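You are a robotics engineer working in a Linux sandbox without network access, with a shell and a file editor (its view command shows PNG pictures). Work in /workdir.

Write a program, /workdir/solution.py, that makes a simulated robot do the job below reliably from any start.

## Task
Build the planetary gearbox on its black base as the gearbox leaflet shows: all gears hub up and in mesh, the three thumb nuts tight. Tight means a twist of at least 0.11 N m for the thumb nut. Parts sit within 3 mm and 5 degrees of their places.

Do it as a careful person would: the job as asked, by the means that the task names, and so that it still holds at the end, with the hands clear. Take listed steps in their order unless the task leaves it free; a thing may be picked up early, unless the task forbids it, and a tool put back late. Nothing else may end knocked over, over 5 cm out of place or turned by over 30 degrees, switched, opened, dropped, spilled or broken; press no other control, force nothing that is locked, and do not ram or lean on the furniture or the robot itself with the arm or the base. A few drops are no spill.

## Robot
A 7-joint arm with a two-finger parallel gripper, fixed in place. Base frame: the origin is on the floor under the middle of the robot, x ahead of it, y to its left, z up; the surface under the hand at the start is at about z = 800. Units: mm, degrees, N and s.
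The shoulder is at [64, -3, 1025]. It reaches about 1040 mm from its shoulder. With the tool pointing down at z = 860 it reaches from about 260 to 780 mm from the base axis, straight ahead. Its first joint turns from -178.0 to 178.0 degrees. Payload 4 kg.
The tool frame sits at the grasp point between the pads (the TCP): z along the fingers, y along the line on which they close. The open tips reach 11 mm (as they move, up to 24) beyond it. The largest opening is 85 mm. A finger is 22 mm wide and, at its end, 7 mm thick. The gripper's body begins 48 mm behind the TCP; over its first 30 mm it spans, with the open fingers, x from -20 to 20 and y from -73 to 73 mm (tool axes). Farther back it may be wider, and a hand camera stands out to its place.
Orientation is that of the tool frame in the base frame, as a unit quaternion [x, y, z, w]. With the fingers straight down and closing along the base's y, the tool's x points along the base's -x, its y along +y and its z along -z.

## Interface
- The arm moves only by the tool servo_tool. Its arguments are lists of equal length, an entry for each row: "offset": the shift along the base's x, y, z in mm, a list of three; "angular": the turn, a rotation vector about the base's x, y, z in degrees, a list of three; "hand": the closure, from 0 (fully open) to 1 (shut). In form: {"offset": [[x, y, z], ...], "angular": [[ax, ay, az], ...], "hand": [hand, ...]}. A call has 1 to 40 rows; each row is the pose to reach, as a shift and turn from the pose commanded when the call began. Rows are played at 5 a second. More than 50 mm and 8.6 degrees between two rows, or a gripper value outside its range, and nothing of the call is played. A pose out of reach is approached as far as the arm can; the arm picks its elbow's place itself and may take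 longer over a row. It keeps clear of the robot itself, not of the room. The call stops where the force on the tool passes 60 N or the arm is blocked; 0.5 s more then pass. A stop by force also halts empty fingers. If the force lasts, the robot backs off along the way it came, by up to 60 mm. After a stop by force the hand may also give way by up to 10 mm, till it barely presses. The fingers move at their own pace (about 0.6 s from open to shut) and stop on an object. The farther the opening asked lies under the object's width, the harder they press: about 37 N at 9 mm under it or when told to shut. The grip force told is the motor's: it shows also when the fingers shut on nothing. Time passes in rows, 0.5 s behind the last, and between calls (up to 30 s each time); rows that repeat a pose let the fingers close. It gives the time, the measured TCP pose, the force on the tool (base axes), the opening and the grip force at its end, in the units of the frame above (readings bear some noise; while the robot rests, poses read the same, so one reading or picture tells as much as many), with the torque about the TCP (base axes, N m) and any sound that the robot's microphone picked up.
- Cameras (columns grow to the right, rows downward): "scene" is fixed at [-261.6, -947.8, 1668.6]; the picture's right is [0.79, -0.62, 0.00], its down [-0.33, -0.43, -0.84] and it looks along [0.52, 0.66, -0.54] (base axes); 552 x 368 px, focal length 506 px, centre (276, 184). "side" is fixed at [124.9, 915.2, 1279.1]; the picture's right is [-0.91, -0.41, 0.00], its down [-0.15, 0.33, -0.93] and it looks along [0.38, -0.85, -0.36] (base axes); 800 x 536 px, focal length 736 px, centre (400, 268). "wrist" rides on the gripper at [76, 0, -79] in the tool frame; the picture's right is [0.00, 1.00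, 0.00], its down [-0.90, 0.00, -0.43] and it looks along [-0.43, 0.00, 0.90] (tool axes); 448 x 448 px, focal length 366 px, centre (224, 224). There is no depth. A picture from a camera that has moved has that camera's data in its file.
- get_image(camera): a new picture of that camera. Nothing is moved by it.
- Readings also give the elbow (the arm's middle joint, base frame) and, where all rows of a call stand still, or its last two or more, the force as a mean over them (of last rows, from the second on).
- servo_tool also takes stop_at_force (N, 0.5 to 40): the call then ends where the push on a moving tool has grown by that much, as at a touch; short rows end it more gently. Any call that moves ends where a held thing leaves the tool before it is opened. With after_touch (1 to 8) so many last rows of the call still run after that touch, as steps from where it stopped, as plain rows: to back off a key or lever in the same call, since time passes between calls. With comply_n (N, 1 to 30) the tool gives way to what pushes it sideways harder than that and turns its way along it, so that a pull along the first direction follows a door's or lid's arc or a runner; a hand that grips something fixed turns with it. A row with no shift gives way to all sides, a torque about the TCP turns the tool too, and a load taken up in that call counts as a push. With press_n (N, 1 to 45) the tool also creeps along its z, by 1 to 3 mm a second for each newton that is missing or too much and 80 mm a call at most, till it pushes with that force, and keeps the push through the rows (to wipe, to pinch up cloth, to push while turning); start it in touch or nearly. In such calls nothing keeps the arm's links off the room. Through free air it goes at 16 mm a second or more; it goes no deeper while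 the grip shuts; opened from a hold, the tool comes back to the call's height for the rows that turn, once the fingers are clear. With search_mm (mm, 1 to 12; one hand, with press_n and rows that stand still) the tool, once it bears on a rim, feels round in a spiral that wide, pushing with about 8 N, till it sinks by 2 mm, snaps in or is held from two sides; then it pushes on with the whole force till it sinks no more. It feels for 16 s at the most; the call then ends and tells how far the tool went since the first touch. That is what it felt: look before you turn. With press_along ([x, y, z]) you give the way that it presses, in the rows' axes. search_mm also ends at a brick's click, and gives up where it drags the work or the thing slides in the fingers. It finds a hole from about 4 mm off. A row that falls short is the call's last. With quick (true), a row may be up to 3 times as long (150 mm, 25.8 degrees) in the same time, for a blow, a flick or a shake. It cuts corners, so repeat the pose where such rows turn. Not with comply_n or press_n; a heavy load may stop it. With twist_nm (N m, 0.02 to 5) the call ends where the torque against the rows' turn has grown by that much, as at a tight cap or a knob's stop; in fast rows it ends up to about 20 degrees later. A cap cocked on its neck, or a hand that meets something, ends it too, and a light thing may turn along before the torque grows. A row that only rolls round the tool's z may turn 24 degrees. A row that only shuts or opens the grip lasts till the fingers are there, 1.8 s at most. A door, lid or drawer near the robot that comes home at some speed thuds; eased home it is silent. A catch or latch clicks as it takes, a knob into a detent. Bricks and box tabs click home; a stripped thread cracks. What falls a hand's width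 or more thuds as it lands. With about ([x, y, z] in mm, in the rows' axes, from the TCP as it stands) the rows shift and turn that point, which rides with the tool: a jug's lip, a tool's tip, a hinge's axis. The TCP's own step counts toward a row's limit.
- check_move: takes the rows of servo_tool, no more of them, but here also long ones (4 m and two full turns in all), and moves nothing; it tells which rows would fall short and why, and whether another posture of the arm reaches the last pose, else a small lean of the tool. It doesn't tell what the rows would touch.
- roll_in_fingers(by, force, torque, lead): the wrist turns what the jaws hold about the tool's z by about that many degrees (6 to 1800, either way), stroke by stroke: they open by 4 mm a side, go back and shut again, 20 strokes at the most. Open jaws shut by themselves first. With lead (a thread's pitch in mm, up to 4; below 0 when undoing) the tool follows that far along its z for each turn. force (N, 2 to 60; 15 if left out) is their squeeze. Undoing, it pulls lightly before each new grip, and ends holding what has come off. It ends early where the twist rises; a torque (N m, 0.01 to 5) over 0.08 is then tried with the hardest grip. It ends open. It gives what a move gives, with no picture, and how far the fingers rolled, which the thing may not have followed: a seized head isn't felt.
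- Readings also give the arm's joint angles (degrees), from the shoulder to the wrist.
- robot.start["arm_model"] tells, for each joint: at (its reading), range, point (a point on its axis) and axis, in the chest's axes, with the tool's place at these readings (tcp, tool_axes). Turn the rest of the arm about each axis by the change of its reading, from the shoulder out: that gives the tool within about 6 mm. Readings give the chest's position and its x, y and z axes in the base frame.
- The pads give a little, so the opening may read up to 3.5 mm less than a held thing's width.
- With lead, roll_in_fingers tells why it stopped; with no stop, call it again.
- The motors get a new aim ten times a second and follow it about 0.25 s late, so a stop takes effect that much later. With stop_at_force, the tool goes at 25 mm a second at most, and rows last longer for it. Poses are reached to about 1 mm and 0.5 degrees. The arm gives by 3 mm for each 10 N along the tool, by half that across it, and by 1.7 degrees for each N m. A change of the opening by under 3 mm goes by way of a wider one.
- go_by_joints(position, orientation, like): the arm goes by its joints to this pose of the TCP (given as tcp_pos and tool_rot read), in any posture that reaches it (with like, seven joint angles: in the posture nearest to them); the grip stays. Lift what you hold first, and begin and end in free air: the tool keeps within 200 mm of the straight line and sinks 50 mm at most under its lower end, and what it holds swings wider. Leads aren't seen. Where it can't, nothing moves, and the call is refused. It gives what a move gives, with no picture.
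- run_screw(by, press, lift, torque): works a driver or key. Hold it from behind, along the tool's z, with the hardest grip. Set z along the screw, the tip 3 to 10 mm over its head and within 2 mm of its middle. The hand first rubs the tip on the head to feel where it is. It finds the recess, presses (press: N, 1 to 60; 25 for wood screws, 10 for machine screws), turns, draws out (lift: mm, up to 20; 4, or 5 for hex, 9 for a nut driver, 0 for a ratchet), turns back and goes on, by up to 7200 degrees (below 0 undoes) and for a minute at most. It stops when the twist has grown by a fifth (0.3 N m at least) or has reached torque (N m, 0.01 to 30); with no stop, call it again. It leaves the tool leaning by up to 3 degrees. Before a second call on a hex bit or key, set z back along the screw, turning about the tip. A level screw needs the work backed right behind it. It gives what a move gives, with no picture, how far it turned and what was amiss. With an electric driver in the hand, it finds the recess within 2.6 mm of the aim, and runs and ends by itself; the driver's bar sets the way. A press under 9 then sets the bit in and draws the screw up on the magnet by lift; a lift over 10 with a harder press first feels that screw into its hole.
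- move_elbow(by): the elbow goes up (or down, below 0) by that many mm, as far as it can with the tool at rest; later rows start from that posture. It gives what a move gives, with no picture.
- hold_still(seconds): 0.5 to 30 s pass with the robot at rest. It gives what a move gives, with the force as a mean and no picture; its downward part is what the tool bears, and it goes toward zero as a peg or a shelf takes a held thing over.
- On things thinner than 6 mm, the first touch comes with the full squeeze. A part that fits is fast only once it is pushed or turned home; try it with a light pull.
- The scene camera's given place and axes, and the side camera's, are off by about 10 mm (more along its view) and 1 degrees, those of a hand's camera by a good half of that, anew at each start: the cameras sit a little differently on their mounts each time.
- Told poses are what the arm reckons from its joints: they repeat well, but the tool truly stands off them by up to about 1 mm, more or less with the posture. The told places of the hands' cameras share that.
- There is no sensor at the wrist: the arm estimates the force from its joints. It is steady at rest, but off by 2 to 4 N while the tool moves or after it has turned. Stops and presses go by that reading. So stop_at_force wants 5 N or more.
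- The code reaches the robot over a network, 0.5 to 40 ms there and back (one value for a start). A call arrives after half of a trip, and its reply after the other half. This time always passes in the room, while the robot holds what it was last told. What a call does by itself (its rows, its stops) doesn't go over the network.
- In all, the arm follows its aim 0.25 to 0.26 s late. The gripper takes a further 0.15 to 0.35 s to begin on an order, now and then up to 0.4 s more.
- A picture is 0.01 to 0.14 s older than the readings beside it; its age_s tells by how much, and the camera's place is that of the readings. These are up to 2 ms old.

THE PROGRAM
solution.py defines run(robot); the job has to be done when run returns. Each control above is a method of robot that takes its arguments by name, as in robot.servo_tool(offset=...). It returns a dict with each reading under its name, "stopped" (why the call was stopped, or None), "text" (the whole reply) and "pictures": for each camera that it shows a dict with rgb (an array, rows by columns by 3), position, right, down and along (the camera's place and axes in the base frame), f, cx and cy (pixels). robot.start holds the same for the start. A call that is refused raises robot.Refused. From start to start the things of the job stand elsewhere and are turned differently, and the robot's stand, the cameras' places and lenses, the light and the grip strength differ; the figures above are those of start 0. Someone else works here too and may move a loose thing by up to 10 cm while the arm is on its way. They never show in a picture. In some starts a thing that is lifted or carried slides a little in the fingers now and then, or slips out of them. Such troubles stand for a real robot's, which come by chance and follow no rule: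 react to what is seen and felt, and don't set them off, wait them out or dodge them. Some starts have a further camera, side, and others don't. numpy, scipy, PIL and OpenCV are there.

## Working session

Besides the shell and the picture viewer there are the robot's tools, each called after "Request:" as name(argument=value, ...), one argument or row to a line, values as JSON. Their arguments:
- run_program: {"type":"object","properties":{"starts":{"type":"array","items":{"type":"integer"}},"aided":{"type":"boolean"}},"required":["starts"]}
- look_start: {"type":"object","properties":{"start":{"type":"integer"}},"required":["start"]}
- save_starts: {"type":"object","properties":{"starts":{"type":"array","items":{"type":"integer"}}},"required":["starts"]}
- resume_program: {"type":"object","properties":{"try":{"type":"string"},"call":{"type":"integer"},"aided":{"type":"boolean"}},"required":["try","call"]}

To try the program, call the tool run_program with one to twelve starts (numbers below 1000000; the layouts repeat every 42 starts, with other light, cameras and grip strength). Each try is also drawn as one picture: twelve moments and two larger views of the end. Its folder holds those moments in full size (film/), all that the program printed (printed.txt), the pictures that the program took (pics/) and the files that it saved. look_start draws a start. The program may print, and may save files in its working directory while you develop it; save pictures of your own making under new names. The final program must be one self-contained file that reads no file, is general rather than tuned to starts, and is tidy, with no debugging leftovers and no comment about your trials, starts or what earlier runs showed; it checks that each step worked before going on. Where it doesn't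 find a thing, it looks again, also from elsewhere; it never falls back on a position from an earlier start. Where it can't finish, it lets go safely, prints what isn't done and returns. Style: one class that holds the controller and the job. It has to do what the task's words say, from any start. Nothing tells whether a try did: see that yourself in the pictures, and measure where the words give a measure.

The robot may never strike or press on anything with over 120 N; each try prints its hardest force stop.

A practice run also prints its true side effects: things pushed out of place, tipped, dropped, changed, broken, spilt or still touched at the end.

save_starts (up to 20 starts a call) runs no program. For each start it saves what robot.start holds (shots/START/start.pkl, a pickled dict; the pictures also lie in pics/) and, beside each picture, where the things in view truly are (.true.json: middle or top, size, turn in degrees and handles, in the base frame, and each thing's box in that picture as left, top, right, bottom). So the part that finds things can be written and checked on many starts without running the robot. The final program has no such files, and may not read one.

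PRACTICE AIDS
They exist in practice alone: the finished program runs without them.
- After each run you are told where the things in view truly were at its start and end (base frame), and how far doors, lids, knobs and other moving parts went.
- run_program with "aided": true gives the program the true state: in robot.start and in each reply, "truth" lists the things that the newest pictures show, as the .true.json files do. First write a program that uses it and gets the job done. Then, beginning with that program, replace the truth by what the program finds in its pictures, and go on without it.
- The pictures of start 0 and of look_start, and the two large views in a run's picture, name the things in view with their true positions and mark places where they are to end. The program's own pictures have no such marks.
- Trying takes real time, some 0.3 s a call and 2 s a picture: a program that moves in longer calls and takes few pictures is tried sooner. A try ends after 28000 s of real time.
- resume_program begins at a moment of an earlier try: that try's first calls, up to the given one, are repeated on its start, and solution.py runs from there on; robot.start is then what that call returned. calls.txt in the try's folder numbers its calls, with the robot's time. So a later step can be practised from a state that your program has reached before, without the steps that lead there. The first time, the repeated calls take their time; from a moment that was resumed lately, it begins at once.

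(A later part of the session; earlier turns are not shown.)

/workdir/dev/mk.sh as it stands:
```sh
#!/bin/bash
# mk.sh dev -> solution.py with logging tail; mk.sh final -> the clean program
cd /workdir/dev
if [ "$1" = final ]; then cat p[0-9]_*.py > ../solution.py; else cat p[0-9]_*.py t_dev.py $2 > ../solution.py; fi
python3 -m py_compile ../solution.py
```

```bash
cd /workdir/dev; cat p5_arm.py p6_parts.py
```

```text
class GearboxBuilder:
    """The arm's controller and the job."""

    def __init__(self, robot):
        self.robot = robot
        self.reading = robot.start
        self.arm = robot.start["arm_model"]
        self.chest = shift(robot.start["chest position"])
        self.chest[:3, :3] = np.array(robot.start["chest axes"]).T
        self.shoulder = apply(self.chest, self.arm["point"][0][:2] + self.arm["point"][1][2:])
        self.closure = 0.0
        self.aim = self.tool
        self.mount = inverse(self.tool) @ self.told_camera(robot.start["pictures"]["wrist"])
        self.mount_error = np.eye(4)
        self.base = None
        self.bench = BENCH_GUESS
        self.ground = None
        self.bench_top = None
        self.floors = None
        self.maps = {}
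        self.first_views = []
        self.arrivals = []
        self.mistaken = []
        self.loose = []
        self.fitted = []
        self.held = None
        self.setbacks = 0
        self.chance = np.random.default_rng(0)

    # ------------------------------------------------------------ the arm

    @property
    def tool(self):
        pose = shift(self.reading["tcp_pos"])
        pose[:3, :3] = Rotation.from_quat(self.reading["tool_rot"]).as_matrix()
        return pose

    @property
    def opening(self):
        return self.reading["gripper_width"]

    def azimuth(self, point):
        return bearing(point - self.shoulder)

    def roll_of(self, pose):
        """Turn of the hand from its middle position, in which the camera is on the far side."""
        return wrap(spin_of(pose) - self.azimuth(apply(pose, WRIST)))

    def attitude(self, point, roll=0.0, lean=0.0):
        """Tool attitude over a point, with the fingers leaning away from the robot."""
        out = self.azimuth(point)
        return tool_attitude(towards(out) * np.sin(np.radians(lean)) - Z * np.cos(np.radians(lean)), out + roll)

    def forward(self, joints):
        """Tool pose at these joint angles, with a point on each joint's axis and its direction."""
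        chain, points, axes = self.chest, [], []
        for angle, rest, point, axis in zip(joints, self.arm["at"], self.arm["point"], self.arm["axis"]):
            point, axis = np.array(point), np.array(axis)
            points.append(apply(chain, point))
            axes.append(chain[:3, :3] @ axis)
            chain = chain @ placed(turn(axis * (angle - rest)), point, point)
        tool = shift(self.arm["tcp"])
        tool[:3, :3] = np.array(self.arm["tool_axes"]).T
        return chain @ tool, np.array(points), np.array(axes)

    def solve(self, pose, joints):
        """Joint angles for the pose with the third joint as given, the wrist bent down and room to spare, or None."""
        joints, moving = np.array(joints, float), [0, 1, 3, 4, 5, 6]
        low, high = np.array(self.arm["range"]).T
        for _ in range(25):
            now, points, axes = self.forward(joints)
            error = np.r_[(origin(pose) - origin(now)) / 300, np.radians(turn_vector(pose @ inverse(now)))]
            if np.linalg.norm(error) < 1e-3:
                inside = (joints > low + [5, 5, 5, 12, 5, 4, 8]) & (joints < high - [5, 5, 5, 2, 5, 4, 8])
                bend = np.cos(np.radians(joints[4])) * np.sin(np.radians(joints[5]))
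                return joints if inside.all() and joints[5] > 0 and bend > 0.2 else None
            jacobian = np.c_[np.cross(axes, origin(now) - points) / 300, axes][moving].T
            step = np.degrees(np.linalg.solve(jacobian.T @ jacobian + 1e-4 * np.eye(6), jacobian.T @ error))
            joints[moving] += step * min(1.0, 25 / np.abs(step).max())
        return None

    def posture(self, pose):
        """Joint angles that reach the pose with the elbow up, or None."""
        return self.solve(pose, [self.azimuth(apply(pose, WRIST)), 35, 0, 80, 0, 65, self.roll_of(pose)])

    def command(self, control, aim=None, **arguments):
        """Calls a control and keeps track of the commanded pose; says whether it ran to its end."""
        try:
            self.reading = control(**arguments)
        except self.robot.Refused:
            return False
        done = not self.reading["stopped"] and "out of reach" not in self.reading["text"]
        self.aim = aim if done and aim is not None else self.tool
        return done

    def play(self, poses, **options):
        """One servo call through these tool poses; says whether it ran to its end."""
        start = self.aim
        done = self.command(self.robot.servo_tool, None if "press_n" in options else poses[-1],
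                            offset=[(origin(p) - origin(start)).tolist() for p in poses],
                            angular=[turn_vector(p @ inverse(start)).tolist() for p in poses],
                            hand=[self.closure] * len(poses), **options)
        if "on the row's line" in self.reading["text"]:
            self.aim = min(paced([start] + poses, 1), key=lambda pose: row_count(pose, self.tool, 50))
        return done

    def glide(self, pose, speed=100.0, **options):
        """Moves straight to a pose and comes to rest; says whether it got there."""
        rows = paced([self.aim, pose], speed) + [pose]
        return all(self.play(rows[k:k + 40], **options) for k in range(0, len(rows), 40))

    def swing_to(self, goal, last):
        """Moves all joints evenly to a pose and its posture, in stages short enough for the arm to take no detour."""
        first = np.array(self.reading["joint angles"])
        stages = np.linspace(first, last, int(np.abs(last - first)[:6].max() / 45) + 2)[1:]
        poses = [self.forward(joints)[0] for joints in stages[:-1]] + [goal]
        return all(self.command(self.robot.go_by_joints, pose, position=origin(pose).tolist(), like=joints.tolist(),
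                                orientation=Rotation.from_matrix(pose[:3, :3]).as_quat().tolist())
                   for pose, joints in zip(poses, stages))

    def set_opening(self, opening):
        closure = float(np.clip(1 - opening / WIDE_OPEN, 0, 1))
        if closure != self.closure:
            self.closure = closure
            self.play([self.aim] * 3)

    def heights_with(self, parts):
        heights = self.ground.copy()
        for part in parts:
            points = apply(part.pose, part.shape.skin)
            np.maximum.at(heights, map_cells(self.base, points), points[:, 2] + 0.6)
        return heights

    def chart_obstacles(self, without=None):
        """Height maps of all that stands on the bench, widened by several margins."""
        parts = [part for part in self.loose + self.fitted if part.shape is not PIN or part.score > LIKELY]
        heights = self.heights_with([part for part in parts if part is not without])
        self.maps = {margin: grown(heights, margin) for margin in (1, 2, 4, 6, 12)}

    def headroom(self, points, margin):
        return float((points[:, 2] - self.maps[margin][map_cells(self.base, points)]).min())

    def clearance(self, pose, fingers, roomy=False):
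        """Least height of the hand over whatever is under it or close beside it."""
        return min(self.headroom(apply(pose, fingers), 6 if roomy else 2),
                   self.headroom(apply(pose, BODY_POINTS), 12 if roomy else 6) - (10 if roomy else 4))

    def open_in_the_clear(self, opening):
        """Moves the empty fingers, after rising if they would brush something."""
        if self.maps:
            swept = np.concatenate([finger_points(o) for o in np.linspace(self.opening, opening, 6)])
            lift = 6 - self.headroom(apply(self.aim, swept), 6)
            if lift > 0:
                self.glide(self.within_reach(shift(lift * Z) @ self.aim), speed=80)
        self.set_opening(opening)

    def within_reach(self, pose):
        """The pose, shifted level just enough for the elbow to be neither straight nor folded."""
        span = apply(pose, WRIST) - self.shoulder
        level = np.linalg.norm(span[:2])
        nearest, farthest = np.sqrt(np.maximum(np.square([252, 730]) - span[2] ** 2, 0))
        return shift(towards(bearing(span)) * (np.clip(level, nearest, farthest) - level)) @ pose

    def cheapest(self, choices):
        """Of (cost, tool pose) pairs, the cheapest pose within reach."""
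        ranked = sorted(choices, key=lambda choice: choice[0] + self.whim())
        return next((pose for _, pose in ranked if self.posture(pose) is not None), None)

    def whim(self):
        """A random cost, so that what has just failed is tried in another way."""
        return self.chance.uniform(0, 5 * self.setbacks)

    def way_is_clear(self, first, last):
        """Whether the hand and its load pass over everything as the joints move evenly between two postures."""
        points = np.r_[finger_points(self.opening), BODY_POINTS]
        if self.held:
            points = np.r_[points, apply(self.held.grip, self.held.shape.skin[::5])]
        way = np.linspace(first, last, int(np.abs((last - first) * [1, 1, 1, 1, 0.5, 0.5, 0.2]).max()) + 2)
        return not self.maps or all(self.headroom(apply(self.forward(joints)[0], points), 12) > 13
                                    for joints in self.chance.permutation(way))

    def lookout(self, point=X):
        """A tool pose well above everything, near the robot on the side of the point."""
        place = apply(turn(Z * bearing(point)), LOOKOUT)
        return shift(place) @ self.attitude(place)

    def travel(self, goal):
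        """Goes to a pose, by way of the lookout if there is no shorter way; says whether it got there."""
        held = self.holding()
        return self.hop(goal) or (held == self.holding() and self.hop(self.lookout(origin(goal))) and self.hop(goal))

    def hop(self, goal):
        """Rises as far as need be, swings over and comes down to a pose; says whether it got there."""
        ends, postures = [self.aim, goal], [np.array(self.reading["joint angles"]), self.posture(goal)]
        if postures[1] is None:
            return False
        for level in np.arange(min(self.aim[2, 3], goal[2, 3]), LOOKOUT[2] + 100, 15):
            for k, pose in enumerate((self.aim, goal)):
                for straightening in (0, 0.25, 0.5) if level > pose[2, 3] else ():
                    lean = swing(axis_of(pose), axis_of(pose) - straightening * (axis_of(pose) + Z))
                    raised = self.within_reach(placed(lean @ pose, 0 * Z, np.r_[pose[:2, 3], level]))
                    joints = self.solve(raised, postures[k])
                    if joints is not None:
                        ends[k], postures[k] = raised, joints
                        break
            if self.way_is_clear(*postures):
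                return ((ends[0] is self.aim or self.glide(ends[0])) and self.swing_to(ends[1], postures[1])
                        and (ends[1] is goal or self.glide(goal)))
        return False

    # ------------------------------------------------------------ the camera

    @staticmethod
    def told_camera(picture):
        pose = shift(picture["position"])
        axes = np.array([picture["right"], picture["down"], picture["along"]]).T
        pose[:3, :3] = Rotation.from_matrix(axes).as_matrix()
        return pose

    def look(self):
        picture = self.robot.get_image(camera="wrist")["pictures"]["wrist"]
        told = self.told_camera(picture)
        view = SimpleNamespace(
            image=np.asarray(picture["rgb"], np.uint8), told=told, camera=told @ self.mount_error,
            f=picture["f"], centre=np.array([picture["cx"], picture["cy"]]) - 0.5,
            tool=self.tool, opening=self.opening)
        fingers = np.zeros(view.image.shape[:2], np.uint8)
        for block in finger_blocks(view.opening):
            corners = np.rint(project(view, apply(view.tool, block))).astype(np.int32)
            cv2.fillConvexPoly(fingers, cv2.convexHull(corners), 1)
        view.clear = cv2.dilate(fingers, np.ones((5, 5))) == 0
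        view.field = edge_field(view.image)
        return view

    def look_at(self, point, distance, roll=0.0, lean=25.0):
        """A picture with the point in its middle, or None; the hand leans further if reach needs it."""
        for extra in (0, 5, 10, 15, 20, 25, -10, -20, -30):
            pose = placed(self.attitude(point, roll, lean + extra), apply(self.mount, distance * Z), point)
            if self.posture(pose) is not None:
                return self.look() if self.travel(pose) else None
        return None

    # ------------------------------------------------------------ the base

    def find_base(self):
        height = BENCH_GUESS + PLATE_HEIGHT
        self.hop(self.lookout())
        for reach, azimuth in itertools.product((520, 400, 640), (0, 35, -35, 65, -65)):
            point = self.shoulder * [1, 1, 0] + reach * towards(azimuth) + height * Z
            view = self.look_at(point, 430, lean=35)
            rough = view and spot_base(view, height)
            if rough is not None and self.calibrate(rough):
                return
        raise RuntimeError("the gearbox base was not found")

    def calibrate(self, rough):
        """Solves for the camera's mounting error and the base's pose from views of the bushes."""
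        views, sightings = [], []

        def poses(q):
            return rough @ shift(q[:3]) @ turn(Z * q[3]), shift(q[4:7]) @ turn(q[7:])

        def misfit(q):
            base, error = poses(q)
            bushes = bush_points(base)
            pixels = [project(view, bushes[k], view.told @ error) - pixel for view, k, pixel in sightings]
            return np.r_[np.ravel(pixels), 0.3 * q / [99, 99, 5, 99, 5, 5, 10, 1, 1, 1]]

        q, residue = np.zeros(10), np.inf
        for aside, distance, roll, lean in (
                (0, 300, 0, 25), (110, 290, 0, 25), (-110, 290, 0, 25), (0, 200, 0, 25), (0, 210, -75, 0),
                (0, 210, -150, 0), (0, 220, -140, 22), (0, 210, 0, 0), (0, 210, 75, 0), (0, 220, 140, 22),
                (0, 210, 150, 0), (0, 330, 70, 15)):
            base, self.mount_error = poses(q)
            view = self.look_at(origin(base) + aside * towards(self.azimuth(origin(base)) + 90), distance, roll, lean)
            if view is None:
                continue
            spotted = spot_base(view, base[2, 3])
            if spotted is None and not views:
                return False
            if spotted is not None:
                base = shift(origin(spotted)) @ turn(Z * (spin_of(base) + wrap(spin_of(spotted) - spin_of(base), 120)))
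            pixels = [bush_pixel(view, guess) for guess in bush_points(base)]
            sightings += [(view, k, pixel) for k, pixel in enumerate(pixels) if pixel is not None]
            views.append(view)
            solution = least_squares(misfit, q, loss="soft_l1", f_scale=0.5)
            q, residue = solution.x, np.median(np.abs(solution.fun))
        if len(sightings) < 15 or residue > 0.8:
            self.mount_error = np.eye(4)
            return False
        base, self.mount_error = poses(q)
        self.mount = self.mount @ self.mount_error
        self.base = min((base @ turn(Z * third) for third in (0, 120, 240)),
                        key=lambda pose: plate_lightness(views, pose))
        self.bench = self.base[2, 3] - PLATE_HEIGHT
        return True

    def view_base(self):
        """Pictures the base from four sides, and notes from them where it is and how its gears' teeth stand."""
        self.open_in_the_clear(WIDE_OPEN)
        views = [self.look_at(origin(self.base) - 20 * Z, 270, roll, 5) for roll in (135, 45, -45, -135)]
        views = [view for view in views if view]
        self.follow_base(views)
        for gear in self.fitted_of(SUN) + self.fitted_of(PLANET):
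            gear.pose, _ = seated_pose(gear.shape, gear.pose, views)
        return views

    def follow_base(self, views):
        """The base is not bolted down. If it has shifted, the bench has to be surveyed anew."""
        plate, offsets = self.base @ shift(-PLATE_THICKNESS * Z), level_grid(105, 1.5)
        trials = [(match_scores(PLATE, pose, views, offsets, 120), pose)
                  for pose in (plate @ turn(Z * spin) for spin in range(-30, 31, 2))]
        scores, turned = max(trials, key=lambda trial: trial[0].max())
        plate, score = best_fit(refine(PLATE, pose, views, LEVEL_SLACK)
                                for pose in (plate, shift(offsets[scores.argmax()]) @ turned))
        moved = plate @ shift(PLATE_THICKNESS * Z) @ inverse(self.base)
        if score > 0.5 and np.abs(bush_points(moved @ self.base) - bush_points(self.base)).max() > 1.6:
            self.base = moved @ self.base
            self.loose = []
            for part in self.fitted:
                part.pose = moved @ part.pose


    # ------------------------------------------------------------ finding the loose parts

    def fitted_of(self, shape):
        return [part for part in self.fitted if part.shape is shape]

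    def still_to_fit(self, shape):
        return shape.count - len(self.fitted_of(shape))

    def on_base(self, part):
        return middle_of(part)[2] > self.base[2, 3]

    def best_views(self, views, point, radius):
        rim = point + radius * towards(np.arange(0, 360, 45.0))
        shares = [(in_sight(view, self.base, rim).mean(), view) for view in views]
        costs = [(np.linalg.norm(origin(view.camera) - point) / share ** 2, view)
                 for share, view in shares if share > 0.6]
        return [view for _, view in sorted(costs, key=lambda pair: pair[0])[:4]]

    def recognise(self, shape, point, views, reach):
        """The best match for a part of this shape near the point, however it lies."""
        part = new_part(shape, shift(point - shape.middle))
        views = self.best_views(views, point, shape.radius + 4)
        if len(views) < 2:
            return part
        around = map_cells(self.base, point + level_grid(shape.radius + 4, 2))
        floors, counts = np.unique(self.floors[around], return_counts=True)
        floors = floors[np.argsort(-counts)[:3]] if shape.small else np.arange(floors[0], floors[-1] + 10, BOARD)
        for tried, end in ((0, 1), (1, max(shape.alike, 2)), (max(shape.alike, 2), None)):
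            rests = shape.rests[tried:end]
            if rests and (part.score < SURE or tried < shape.alike):
                pose, score = best_pose(shape, views, point, floors, reach, rests)
                middle = apply(pose, shape.middle)
                under = map_cells(self.base, middle + level_grid(3 if shape.small else 15, 3))
                if score > part.score and middle[2] > np.maximum(self.floors[under], self.ground[under]).min():
                    part.pose, part.score = pose, score
        return part

    def weighed(self, match):
        """A match for a small part counts for more where something has newly come to lie."""
        match.score *= 1.6 if match.shape.small and any(touches(match, point, 1) for point in self.arrivals) else 1
        return match

    def survey(self, missing, stagger):
        """Pictures the base and the bench round it, and lists the parts that are still loose."""
        rows = ((-125, range(-400, 401, 160)), (0, range(480, -481, -160)),
                (140, (-400, -250, -110, 0, 110, 250, 400)))
        views = self.view_base()
        views += filter(None, [self.look_at(apply(self.base, [x + stagger / 2, y + stagger, -PLATE_HEIGHT]), 320)
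                               for x, row in rows for y in row])
        self.ground, self.bench_top = chart_bench(self.base, views) or (self.ground, self.bench_top)
        if self.ground is None:
            return
        self.floors = np.where(self.ground > self.bench + RACK + 1, np.float32(self.bench), self.ground)
        on_plate = ndimage.binary_erosion(PLATE_AREA, iterations=2)
        self.floors[on_plate] = np.round(grown(self.heights_with(self.fitted), 4))[on_plate]
        if not stagger:
            self.first_views = self.first_views or views
            self.arrivals = arrivals(self.base, views, self.first_views, self.bench_top, self.floors)
        self.loose = []
        for shape in (RING, BRIDGE, NUT, SUN, PLANET, PIN):
            if self.still_to_fit(shape):
                self.loose += self.find_parts(shape, views, shape is missing)
        self.chart_obstacles()

    def find_parts(self, shape, views, thorough):
        """The loose parts of a shape; a thorough search goes on to the base itself if one is lacking."""
        on_bench, on_base = likely_places(self.base, views, shape, self.bench_top, self.floors)
        matches, parts = [], []
        for places, reach in ((on_bench, 8), (self.arrivals, 14), (on_base, 8)):
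            matches += [self.weighed(self.recognise(shape, point, views, reach)) for point in places
                        if not any(touches(part, point, 3) for part in self.loose)]
            parts = self.best_of(shape, matches)
            if not thorough or sum(part.score > SURE for part in parts) == self.still_to_fit(shape):
                break
        return parts

    def best_of(self, shape, matches):
        """As many distinct matches as there are parts to fit; for pins, which are faint, also doubtful ones."""
        parts, wanted = [], self.still_to_fit(shape)
        known = self.loose + [other for other in self.mistaken if other.shape is shape]
        for part in sorted(matches, key=lambda match: -match.score):
            if (wanted and part.score > (0.4 if shape is PIN else 0.3)
                    and not any(touches(other, middle_of(part), 3) for other in known + parts)):
                parts.append(part)
                wanted -= part.score > SURE or shape is not PIN
        return parts

    def close_view(self, point, radius, others):
        """A picture of the point from as near as is safe, from another side than the other views."""
        points = np.r_[finger_points(self.opening), BODY_POINTS]
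        rim = point + radius * towards(np.arange(0, 360, 45.0)) - 5 * Z
        choices = []
        for roll, lean in itertools.product(range(-150, 151, 30), (-5, 10, 25, 45)):
            for distance in range(150 + int(radius), 300, 15):
                pose = placed(self.attitude(point, roll, lean), apply(self.mount, distance * Z), point)
                if self.headroom(apply(pose, points), 12) > 14:
                    eye = apply(pose, origin(self.mount))
                    apart = min([angle_between(eye - point, origin(view.camera) - point) for view in others] + [40])
                    cost = distance + 0.15 * abs(roll - self.roll_of(self.aim)) - 4 * apart
                    cost += 1.5 * abs(angle_between(eye - point, Z) - 28)
                    choices.append((cost + 300 * behind_plate(eye, self.base, rim).mean(), pose))
                    break
        pose = self.cheapest(choices)
        return self.look() if pose is not None and self.travel(pose) else None

    def inspect(self, part, shape, least):
        """Looks closely from several sides whether the part is there and of this shape, and how it lies."""
        self.open_in_the_clear(WIDE_OPEN)
        views = []
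        for _ in range(3):
            views += filter(None, [self.close_view(middle_of(part), shape.radius, views)])
            seen = self.recognise(shape, middle_of(part), views, reach=9)
            if seen.score > SURE:
                break
        if self.weighed(seen).score < least:
            return False
        part.shape, part.pose, part.score = shape, seen.pose, seen.score
        self.settle(part)
        return True

    def settle(self, part):
        """A part is not sunk into what it lies on; if it is nearly upright on a flat place, it is exactly so."""
        floor = self.floors[map_cells(self.base, middle_of(part) + level_grid(6 if part.shape.small else 30, 3))].min()
        sunk = floor + min(height for _, height in part.shape.rests) - middle_of(part)[2]
        part.pose = shift(np.clip(sunk, 0, 2.5) * Z) @ part.pose
        foot = origin(part.pose) + part.shape.radius * towards(np.arange(0, 360, 30.0))
        flat = np.ptp(self.floors[map_cells(self.base, foot)]) < 1
        if tilt_of(part.pose) < (8 if flat or part.shape.small else 1):
            part.pose = plumb(part.pose, part.shape.height * 0.7 * Z)

    def locate(self, shape):
        """A loose part of this shape, freshly measured; looks over the whole bench again if need be."""
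        for surveys, stagger in enumerate((None, 0, 50, -50, 0)):
            if surveys:
                self.mistaken = self.mistaken if surveys < 3 else []
                self.survey(shape if self.maps else None, stagger)
            alike = [part for part in self.loose
                     if part.shape is shape or (part.shape.colour == shape.colour and part.score < SURE)]
            alike.sort(key=lambda p: (p.shape is not shape, not self.on_base(p), self.whim() / 50 - p.score))
            doubtful = []
            for part in alike:
                if self.inspect(part, shape, LIKELY if surveys < 4 or self.on_base(part) else 0.5):
                    if part.score > SURE or shape is not PIN or self.on_base(part):
                        return part
                    doubtful.append(part)
                elif part.shape is shape:
                    if part.score > SURE and not surveys:
                        break
                    self.dismiss(part)
            if doubtful:
                return max(doubtful, key=lambda p: p.score - self.whim() / 100)
        raise RuntimeError(f"no {shape.name} was found")

    def dismiss(self, part):
        """Notes that a match was no part, or none that can be taken."""
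        self.mistaken.append(part)
        self.forget(part)

    def forget(self, part):
        self.loose = [other for other in self.loose if other is not part]
        self.chart_obstacles()
```

```bash
cd /workdir/dev; cat p7_handle.py p8_job.py
```

```text
    # ------------------------------------------------------------ taking and moving parts

    def workable(self, pose):
        """Whether the arm can reach the pose, back out of it along the fingers and rise from there."""
        return all(self.posture(shift(up * Z) @ pose @ shift(-back * Z)) is not None
                   for up, back in ((0, 0), (0, APPROACH), (60, 0)))

    def grasps(self, part, candidates, give=4.5, narrowing=1.0):
        """Of the candidate holds, those that touch nothing else, best first.

        `give` is the doubt about the width; `narrowing` lets the fingers' sides come nearer to things.
        """
        found = []
        for (hold, width, penalty), gap in itertools.product(candidates, (11, 6)):
            pose = part.pose @ hold
            fingers = np.r_[finger_points(width + gap), finger_points(width - 2)] * [narrowing, 1, 1]
            lean = 180 - tilt_of(pose)
            if lean < MOST_LEAN and all(self.clearance(pose @ shift(-back * Z), fingers) > 0.6
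                                        for back in (0, 15, 30, APPROACH)):
                cost = penalty + lean ** 2 / 150 + 0.03 * abs(self.roll_of(pose)) + 11 - gap
                cost += 12 * (self.clearance(pose, fingers, roomy=True) < 0.6) + 20 * abs(pose[2, 1])
                found.append(SimpleNamespace(hold=hold, width=width, gap=gap, give=give, cost=cost + self.whim()))
        for grasp in sorted(found, key=lambda g: g.cost):
            if self.workable(part.pose @ grasp.hold):
                yield grasp

    def free_spot(self, shape):
        """The flat place within easy reach that has the most room round it."""
        heights = self.maps[2]
        flat = (cv2.morphologyEx(heights, cv2.MORPH_GRADIENT, np.ones((3, 3))) < 0.5) & self.bench_top
        room = np.minimum(ndimage.distance_transform_edt(flat), shape.radius + 45)
        room += 0.3 * np.minimum(ndimage.distance_transform_edt(heights < self.bench + 40), 150)
        rows, columns = np.mgrid[:MAP_SIZE[0]:5, :MAP_SIZE[1]:5].reshape(2, -1)
        points = map_points(self.base, rows, columns, heights[rows, columns])
        beyond = np.maximum(np.abs(np.linalg.norm((points - self.shoulder)[:, :2], axis=1) - 520) - 60, 0)
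        return points[np.argmax(room[rows, columns] - 0.3 * beyond
                                - 0.05 * np.linalg.norm(points - origin(self.base), axis=1))]

    def plan_move(self, part):
        """A grasp, and a pose in the open to set the part down in: upright, or else a turn nearer to that."""
        shape, spot = part.shape, self.free_spot(part.shape)
        stages = [(spot + height * Z, tilt) for tilt, height in sorted(shape.rests) if tilt in shape.stages]
        dead_ends = []
        for k, (point, tilt) in enumerate(stages):
            for grasp, target in self.moves(part, point, tilt):
                if not any(lie_alike(shape, target, other) for other in dead_ends):
                    if tilt < 90 or any(self.moves(new_part(shape, target), *stages[k - 1])):
                        return grasp, target
                    dead_ends.append(target)
        return self.plan_rescue(part, spot)

    def plan_rescue(self, part, spot):
        """Any grasp at all on a part that is hemmed in, and a pose to set it down in just as it lies."""
        middle = middle_of(part)
        height = middle[2] - apply(part.pose, part.shape.skin)[:, 2].min() + 0.5
        grasps = (grasp for narrowing in (1, 0.85, 0.7, 0.55)
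                  for grasp in self.grasps(part, straddles(part, self.base), 25, narrowing))
        for grasp in itertools.islice(grasps, 20):
            for heading in self.azimuth(spot) - self.azimuth(middle) + np.array([0, 45, -45, 90, -90]):
                pose = placed(turn(Z * heading) @ part.pose, part.shape.middle, spot + height * Z) @ grasp.hold
                pose = shift(max(0.0, 1.2 - self.clearance(pose, finger_points(grasp.width + 8))) * Z) @ pose
                if self.workable(pose):
                    return grasp, pose @ inverse(grasp.hold)
        return None, None

    def moves(self, part, point, tilt):
        """Grasps and poses, best first, for setting a part down at a tilt with its middle at a point."""
        outward = towards(self.azimuth(point))
        pitches = [pitch for pitch in range(-170, 181, 10) if abs(abs(pitch) - tilt) < MOST_LEAN]
        for end_over_end in (0, 180) if part.shape is PIN and tilt_of(part.pose) > 45 else (0,):
            part.pose = part.pose @ placed(turn(X * end_over_end), part.shape.middle, part.shape.middle)
            found, candidates = [], list(holds(part, part.shape.bands, pitches))
            candidates += [] if part.shape.small else edge_holds(part.shape, pitches)
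            for grasp in itertools.islice(self.grasps(part, candidates), 60):
                fingers = finger_points(grasp.width + 8)
                for attitude in set_down_attitudes(grasp.hold, tilt):
                    pose = placed(attitude, part.shape.middle, point) @ grasp.hold
                    lean = 180 - tilt_of(pose)
                    drop = max(0.0, 1.2 - self.clearance(pose, fingers)) if lean < MOST_LEAN else np.inf
                    if drop < 3:
                        cost = grasp.cost + lean ** 2 / 150 + 6 * drop + 0.03 * abs(self.roll_of(pose))
                        found.append((cost + 60 * abs(axis_of(attitude) @ outward), grasp, shift(drop * Z) @ pose))
            for _, grasp, pose in sorted(found, key=lambda move: move[0]):
                if self.workable(pose):
                    yield grasp, pose @ inverse(grasp.hold)

    def holding(self):
        return self.held is not None and self.reading["grip_force"] > 3 and self.opening > 4

    def pick(self, part, grasp):
        """Takes the part and lifts it; says whether it is in the hand as planned."""
        self.chart_obstacles()
        self.open_in_the_clear(grasp.width + grasp.gap)
        if not self.travel(part.pose @ grasp.hold @ shift(-APPROACH * Z)):
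            return False
        pose, score = refine(part.shape, part.pose, [self.look()], slack=(2, 2, 0.15, 0.2, 0.2, 2))
        if score > 0.3:
            part.pose = pose
            self.settle(part)
        elif not part.misses:
            return False
        pose = part.pose @ grasp.hold
        self.glide(pose @ shift(-34 * Z))
        if self.glide(pose, speed=25, stop_at_force=10) or self.glide(pose, speed=15, stop_at_force=10):
            self.set_opening(0)
        if self.closure < 1 or self.opening < 4 or not -grasp.give < self.opening - grasp.width < grasp.give / 2:
            self.set_opening(grasp.width + grasp.gap)
            self.glide(pose @ shift(-APPROACH * Z), speed=80)
            return False
        self.held = SimpleNamespace(shape=part.shape, width=grasp.width, grip=centred(inverse(self.tool) @ part.pose))
        self.forget(part)
        self.check_grip()
        lifted = self.glide(shift(30 * unit(Z - axis_of(self.aim))) @ self.aim, speed=25, stop_at_force=14)
        if self.holding() and not lifted:
            self.loose.append(self.let_go())
        return self.holding()

    def check_grip(self):
        """Measures how the part lies in the fingers, where it may have slid or turned."""
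        view = self.look()
        self.held.grip = centred(inverse(view.tool) @ held_pose(self.held.shape, self.held.grip, view))

    def carry(self, target):
        """Brings the held part to a pose in free air and checks on it; says whether it is still held."""
        for _ in range(2):
            if self.holding() and self.travel(target @ inverse(self.held.grip)) and self.holding():
                self.check_grip()
                return True
        return False

    def lower(self, target, speed=8):
        """Lowers the held part until it bears on something; gives its height over the target pose."""
        for _ in range(2):
            self.glide(shift(-(self.height_over(target) + 5) * Z) @ self.aim, speed, stop_at_force=9)
            if self.height_over(target) < 1.2:
                break
        return self.height_over(target)

    def height_over(self, target):
        return (self.tool @ self.held.grip)[2, 3] - target[2, 3]

    def let_go(self, gap=4):
        """Opens the fingers a little and draws them back."""
        part = new_part(self.held.shape, self.tool @ self.held.grip, score=2.0)
        self.set_opening(self.held.width + gap)
        self.held = None
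        self.glide(self.aim @ shift(-APPROACH * Z), speed=80)
        return part

    def set_down(self, target):
        """Puts the held part on the bench; says whether it got there."""
        if not self.carry(shift(20 * Z) @ target):
            return False
        self.glide(shift(6 * Z) @ target @ inverse(self.held.grip), speed=25, stop_at_force=10)
        self.lower(target, speed=6)
        self.loose.append(self.let_go(gap=10))
        self.chart_obstacles()
        return True

    def empty_hand(self):
        """Puts down a part that did not go in; if it has slipped out, the bench has to be surveyed anew."""
        if self.holding():
            spot = self.free_spot(self.held.shape)
            self.set_down(shift(spot) @ turn(Z * spin_of(self.attitude(spot) @ self.held.grip)))
        if self.holding():
            raise RuntimeError(f"the {self.held.shape.name} could not be put down")
        if self.held:
            self.held, self.loose = None, []

    def fetch(self, shape, place):
        """Gets a part into the hand, held so that it can be fitted; first sets it upright if need be."""
        while self.setbacks < 12:
            part = self.locate(shape)
            self.chart_obstacles(without=part)
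            upright = tilt_of(part.pose) < (1 if shape.small else 20)
            pitches = () if not upright else (0,) if shape.small else (0, -7, 7, -14, 14)
            grasp = next((g for g in itertools.islice(self.grasps(part, holds(part, shape.bands[:1], pitches)), 40)
                          if self.choose_seat(shape, place, inverse(g.hold)) is not None), None)
            grasp, target = (grasp, None) if grasp else self.plan_move(part)
            taken = grasp and self.pick(part, grasp)
            if taken and target is None:
                return
            self.setbacks += 0.3 if taken and self.set_down(target) else 1
            part.misses += not taken and not self.held
            if grasp is None or part.misses > 1 + (part.score > SURE):
                self.dismiss(part)
            self.empty_hand()
            if np.linalg.norm(middle_of(part) - origin(self.base)) < 150:
                self.view_base()
        raise RuntimeError(f"the {shape.name} could not be taken and fitted")

    def tooth_phase(self, shape):
        spins = [spin_of(inverse(self.base) @ gear.pose) for gear in self.fitted_of(shape)]
        return np.angle(np.exp(12j * np.radians(spins)).sum(), deg=True) / 12

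    def seat_spins(self, shape):
        """The turns about its axis, on the base, at which a part goes in."""
        if shape is PLANET:
            return 15 - self.tooth_phase(SUN) + np.arange(0, 360, 30)
        if shape is RING:
            return 5 + self.tooth_phase(PLANET) / 3 + np.arange(0, 360, 10)
        return POST_ANGLES if shape is BRIDGE else np.arange(0, 360, 6)

    def choose_seat(self, shape, place, grip):
        """Of a part's equally good final poses at a place on the base, the one that suits the hand best."""
        fingers, choices = finger_points(shape.bands[0][0] + 4), []
        for spin in self.seat_spins(shape):
            pose = self.base @ shift(place) @ turn(Z * spin) @ inverse(grip)
            roll = self.roll_of(pose)
            if abs(roll) < 145 and self.headroom(apply(pose, BODY_POINTS), 6) > 4:
                crowding = sum(self.headroom(apply(pose, fingers), margin) < -1.5 for margin in (1, 2, 4, 6))
                choices.append((15 * crowding + 0.05 * abs(roll) + 0.02 * abs(roll - self.roll_of(self.aim)), pose))
        pose = self.cheapest(choices)
        return None if pose is None else pose @ grip

    # ------------------------------------------------------------ fitting

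    def insert(self, seat, entry, rocking):
        """Lowers the held part into its seat; where it catches, aims anew, feels for the hole or rocks it in."""
        if not self.carry(shift((entry + 14) * Z) @ seat):
            return False
        self.glide(shift((entry + 4) * Z) @ seat @ inverse(self.held.grip), speed=25, stop_at_force=10)
        for attempt in range(6):
            left = self.lower(seat)
            if left < 2.5 or attempt == 5 or not self.holding():
                break
            if attempt == 0:
                self.glide(shift(3 * Z) @ self.aim, speed=10)
                self.check_grip()
                self.glide(shift(self.height_over(seat) * Z) @ seat @ inverse(self.held.grip), 10, stop_at_force=10)
            elif (left < min(entry - 3, TOOTH_HEIGHT + 4)) != (attempt == 3):
                self.play([self.aim @ turn(Z * rocking * np.sin(k * np.pi / 10)) for k in range(1, 21)], press_n=4)
            else:
                self.play([self.aim] * 3, press_n=8, search_mm=4)
        if self.holding() and left < 2.5 and np.linalg.norm(origin(self.tool @ self.held.grip) - origin(seat)) < 5:
            return True
        self.glide(shift((entry + 14 - left) * Z) @ self.aim, speed=20)
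        return False

    def start_thread(self, seat):
        """Sets the held nut on its stud and turns it until a light pull no longer lifts it."""
        entry = STUD_TOP - SHOULDER - ARM_THICKNESS
        seat = seat @ turn(Z * (100 - self.roll_of(seat @ inverse(self.held.grip))))
        for attempt in range(2):
            if not self.carry(shift((entry + 14) * Z) @ seat):
                break
            if self.lower(seat) > entry - 0.5 or attempt:
                self.play([self.aim] * 3, press_n=6, search_mm=3)
            if self.holding() and 3 < self.height_over(seat) < entry + 2:
                pivot = apply(self.aim, origin(self.held.grip))
                self.play([placed(turn(-Z * 8 * k), pivot, pivot) @ self.aim for k in range(1, 21)], press_n=4)
                rest = self.aim
                self.glide(shift(6 * Z) @ rest, speed=5, stop_at_force=8)
                if self.holding() and self.tool[2, 3] - rest[2, 3] < 1.2:
                    return self.glide(shift(Z) @ rest, speed=10)
            self.glide(shift((entry + 14 - self.height_over(seat)) * Z) @ self.aim, speed=20, stop_at_force=15)
        return False

    def roll_nut(self, by, torque):
        """Turns the nut between the fingers; gives how far, and whether the twist rose to the torque."""
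        self.command(self.robot.roll_in_fingers, by=by, lead=np.sign(by) * NUT_PITCH, torque=torque)
        self.closure = 1.0 if self.holding() else 1 - self.opening / WIDE_OPEN
        return abs(self.reading.get("fingers rolled", 0)), "torque asked for" in (self.reading["stopped"] or "")

    def tighten(self, seat):
        """Runs the nut down its stud until the twist shows it tight; backs it off if it jams on the way."""
        due, rolled = 360 * self.height_over(seat) / NUT_PITCH, 0
        for torque in (NUT_TWIST,) * 4 + (0.8 * NUT_TWIST, 0.65 * NUT_TWIST):
            turned, tight = self.roll_nut(900, torque)
            rolled += turned
            if tight and self.roll_nut(60, torque)[1]:
                if rolled > due / 2:
                    return True
                self.roll_nut(-min(rolled + 500, 1800), 2 * NUT_TWIST)
                break
        return False

    def confirm(self, part, place, least):
        """Looks whether the part now sits at its place on the base."""
        views = self.view_base()
        seat = shift(apply(self.base, place)) @ turn(Z * spin_of(self.base if part.shape is BRIDGE else part.pose))
        part.pose, part.score = seated_pose(part.shape, seat, views)
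        if part.score > least:
            self.fitted.append(part)
            self.chart_obstacles()
        return part.score > least

    def fit(self, shape, place, entry=0.0, rocking=0.0):
        """Fits one part at a place on the base, trying again until it is seen to be there."""
        self.setbacks = 0
        while True:
            self.fetch(shape, place)
            seat = self.choose_seat(shape, place, self.held.grip)
            if seat is None:
                home = False
            elif shape is NUT:
                home = self.start_thread(seat) and self.tighten(seat)
            else:
                home = self.insert(seat, entry, rocking)
            self.setbacks += 1
            if seat is None or (self.holding() and not home):
                self.empty_hand()
                self.view_base()
            elif not self.confirm(self.let_go(), place, LIKELY if home else 0.75):
                self.loose = []
            elif shape is NUT and not home:
                raise RuntimeError("a thumb nut does not get tight")
            else:
                return

    # ------------------------------------------------------------ the job

    def build(self):
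        self.find_base()
        bushes = BUSH_CIRCLE * towards(np.array(BUSH_ANGLES))
        for bush in bushes:
            self.fit(PIN, bush - PIN_DEPTH * Z, entry=PIN_DEPTH, rocking=10)
        self.loose = [part for part in self.loose if part.shape is not PIN]
        self.fit(SUN, 0 * Z, entry=SHAFT_TOP, rocking=10)
        for bush in bushes:
            self.fit(PLANET, bush, entry=PIN.height - PIN_DEPTH, rocking=14)
        self.fit(RING, 0 * Z, entry=STUD_TOP - 4, rocking=5)
        self.fit(BRIDGE, SHOULDER * Z, entry=RING.height - SHOULDER, rocking=3)
        for hole in ARM_HOLES:
            self.fit(NUT, hole + (SHOULDER + ARM_THICKNESS) * Z)

    def withdraw(self):
        """Lowers anything still held until it rests, lets go, and lifts the hand clear."""
        if self.holding():
            self.lower(shift(self.bench * Z), speed=25)
            self.let_go()
        self.held = None
        self.hop(self.lookout(origin(self.tool)))

    def run(self):
        try:
            self.build()
            print("The gearbox is built and its three thumb nuts are tight.")
        except Exception as trouble:
            left = [f"{self.still_to_fit(shape)} x {shape.name}"
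                    for shape in (PIN, SUN, PLANET, RING, BRIDGE, NUT) if self.still_to_fit(shape)]
            print(f"Not finished: {trouble}. Still to fit: {', '.join(left) or 'nothing'}.")
        self.withdraw()


def run(robot):
    GearboxBuilder(robot).run()
```

```bash
cd /workdir/dev; tail -c 60 p5_arm.py | cat -A | tail -3; head -3 p6_parts.py | cat -A
python3 - <<'E'
s=open('p5_arm.py').read().rstrip('\n')+'\n'
t=open('p6_parts.py').read()
t='\n'+t.lstrip('\n')
open('p5_arm.py','w').write(s); open('p6_parts.py','w').write(t)
E
./mk.sh final; grep -n -B4 "finding the loose parts" ../solution.py; grep -nE "open\(|pickle|truth|imwrite|imread|savez|print\(" ../solution.py; grep -c "^class " ../solution.py; python3 lint.py | grep -v "unused local"; md5sum ../solution.py; cp ../solution.py ../final_029.py
```

```text
self.fitted:$
                part.pose = moved @ part.pose$
$
$
    # ------------------------------------------------------------ finding the loose parts$
$
1163-            self.loose = []
1164-            for part in self.fitted:
1165-                part.pose = moved @ part.pose
1166-
1167:    # ------------------------------------------------------------ finding the loose parts
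533:def footprint(base, pose, outline):
675:    patches += [(footprint(base, pose, outline), height)
1666:            print("The gearbox is built and its three thumb nuts are tight.")
1670:            print(f"Not finished: {trouble}. Still to fit: {', '.join(left) or 'nothing'}.")
1
unused globals {'run', '_'}
undefined attrs set() unused {'run', '__init__'}
long []
0a139e7af0295b879ccedff749e5a6d1  ../solution.py
```

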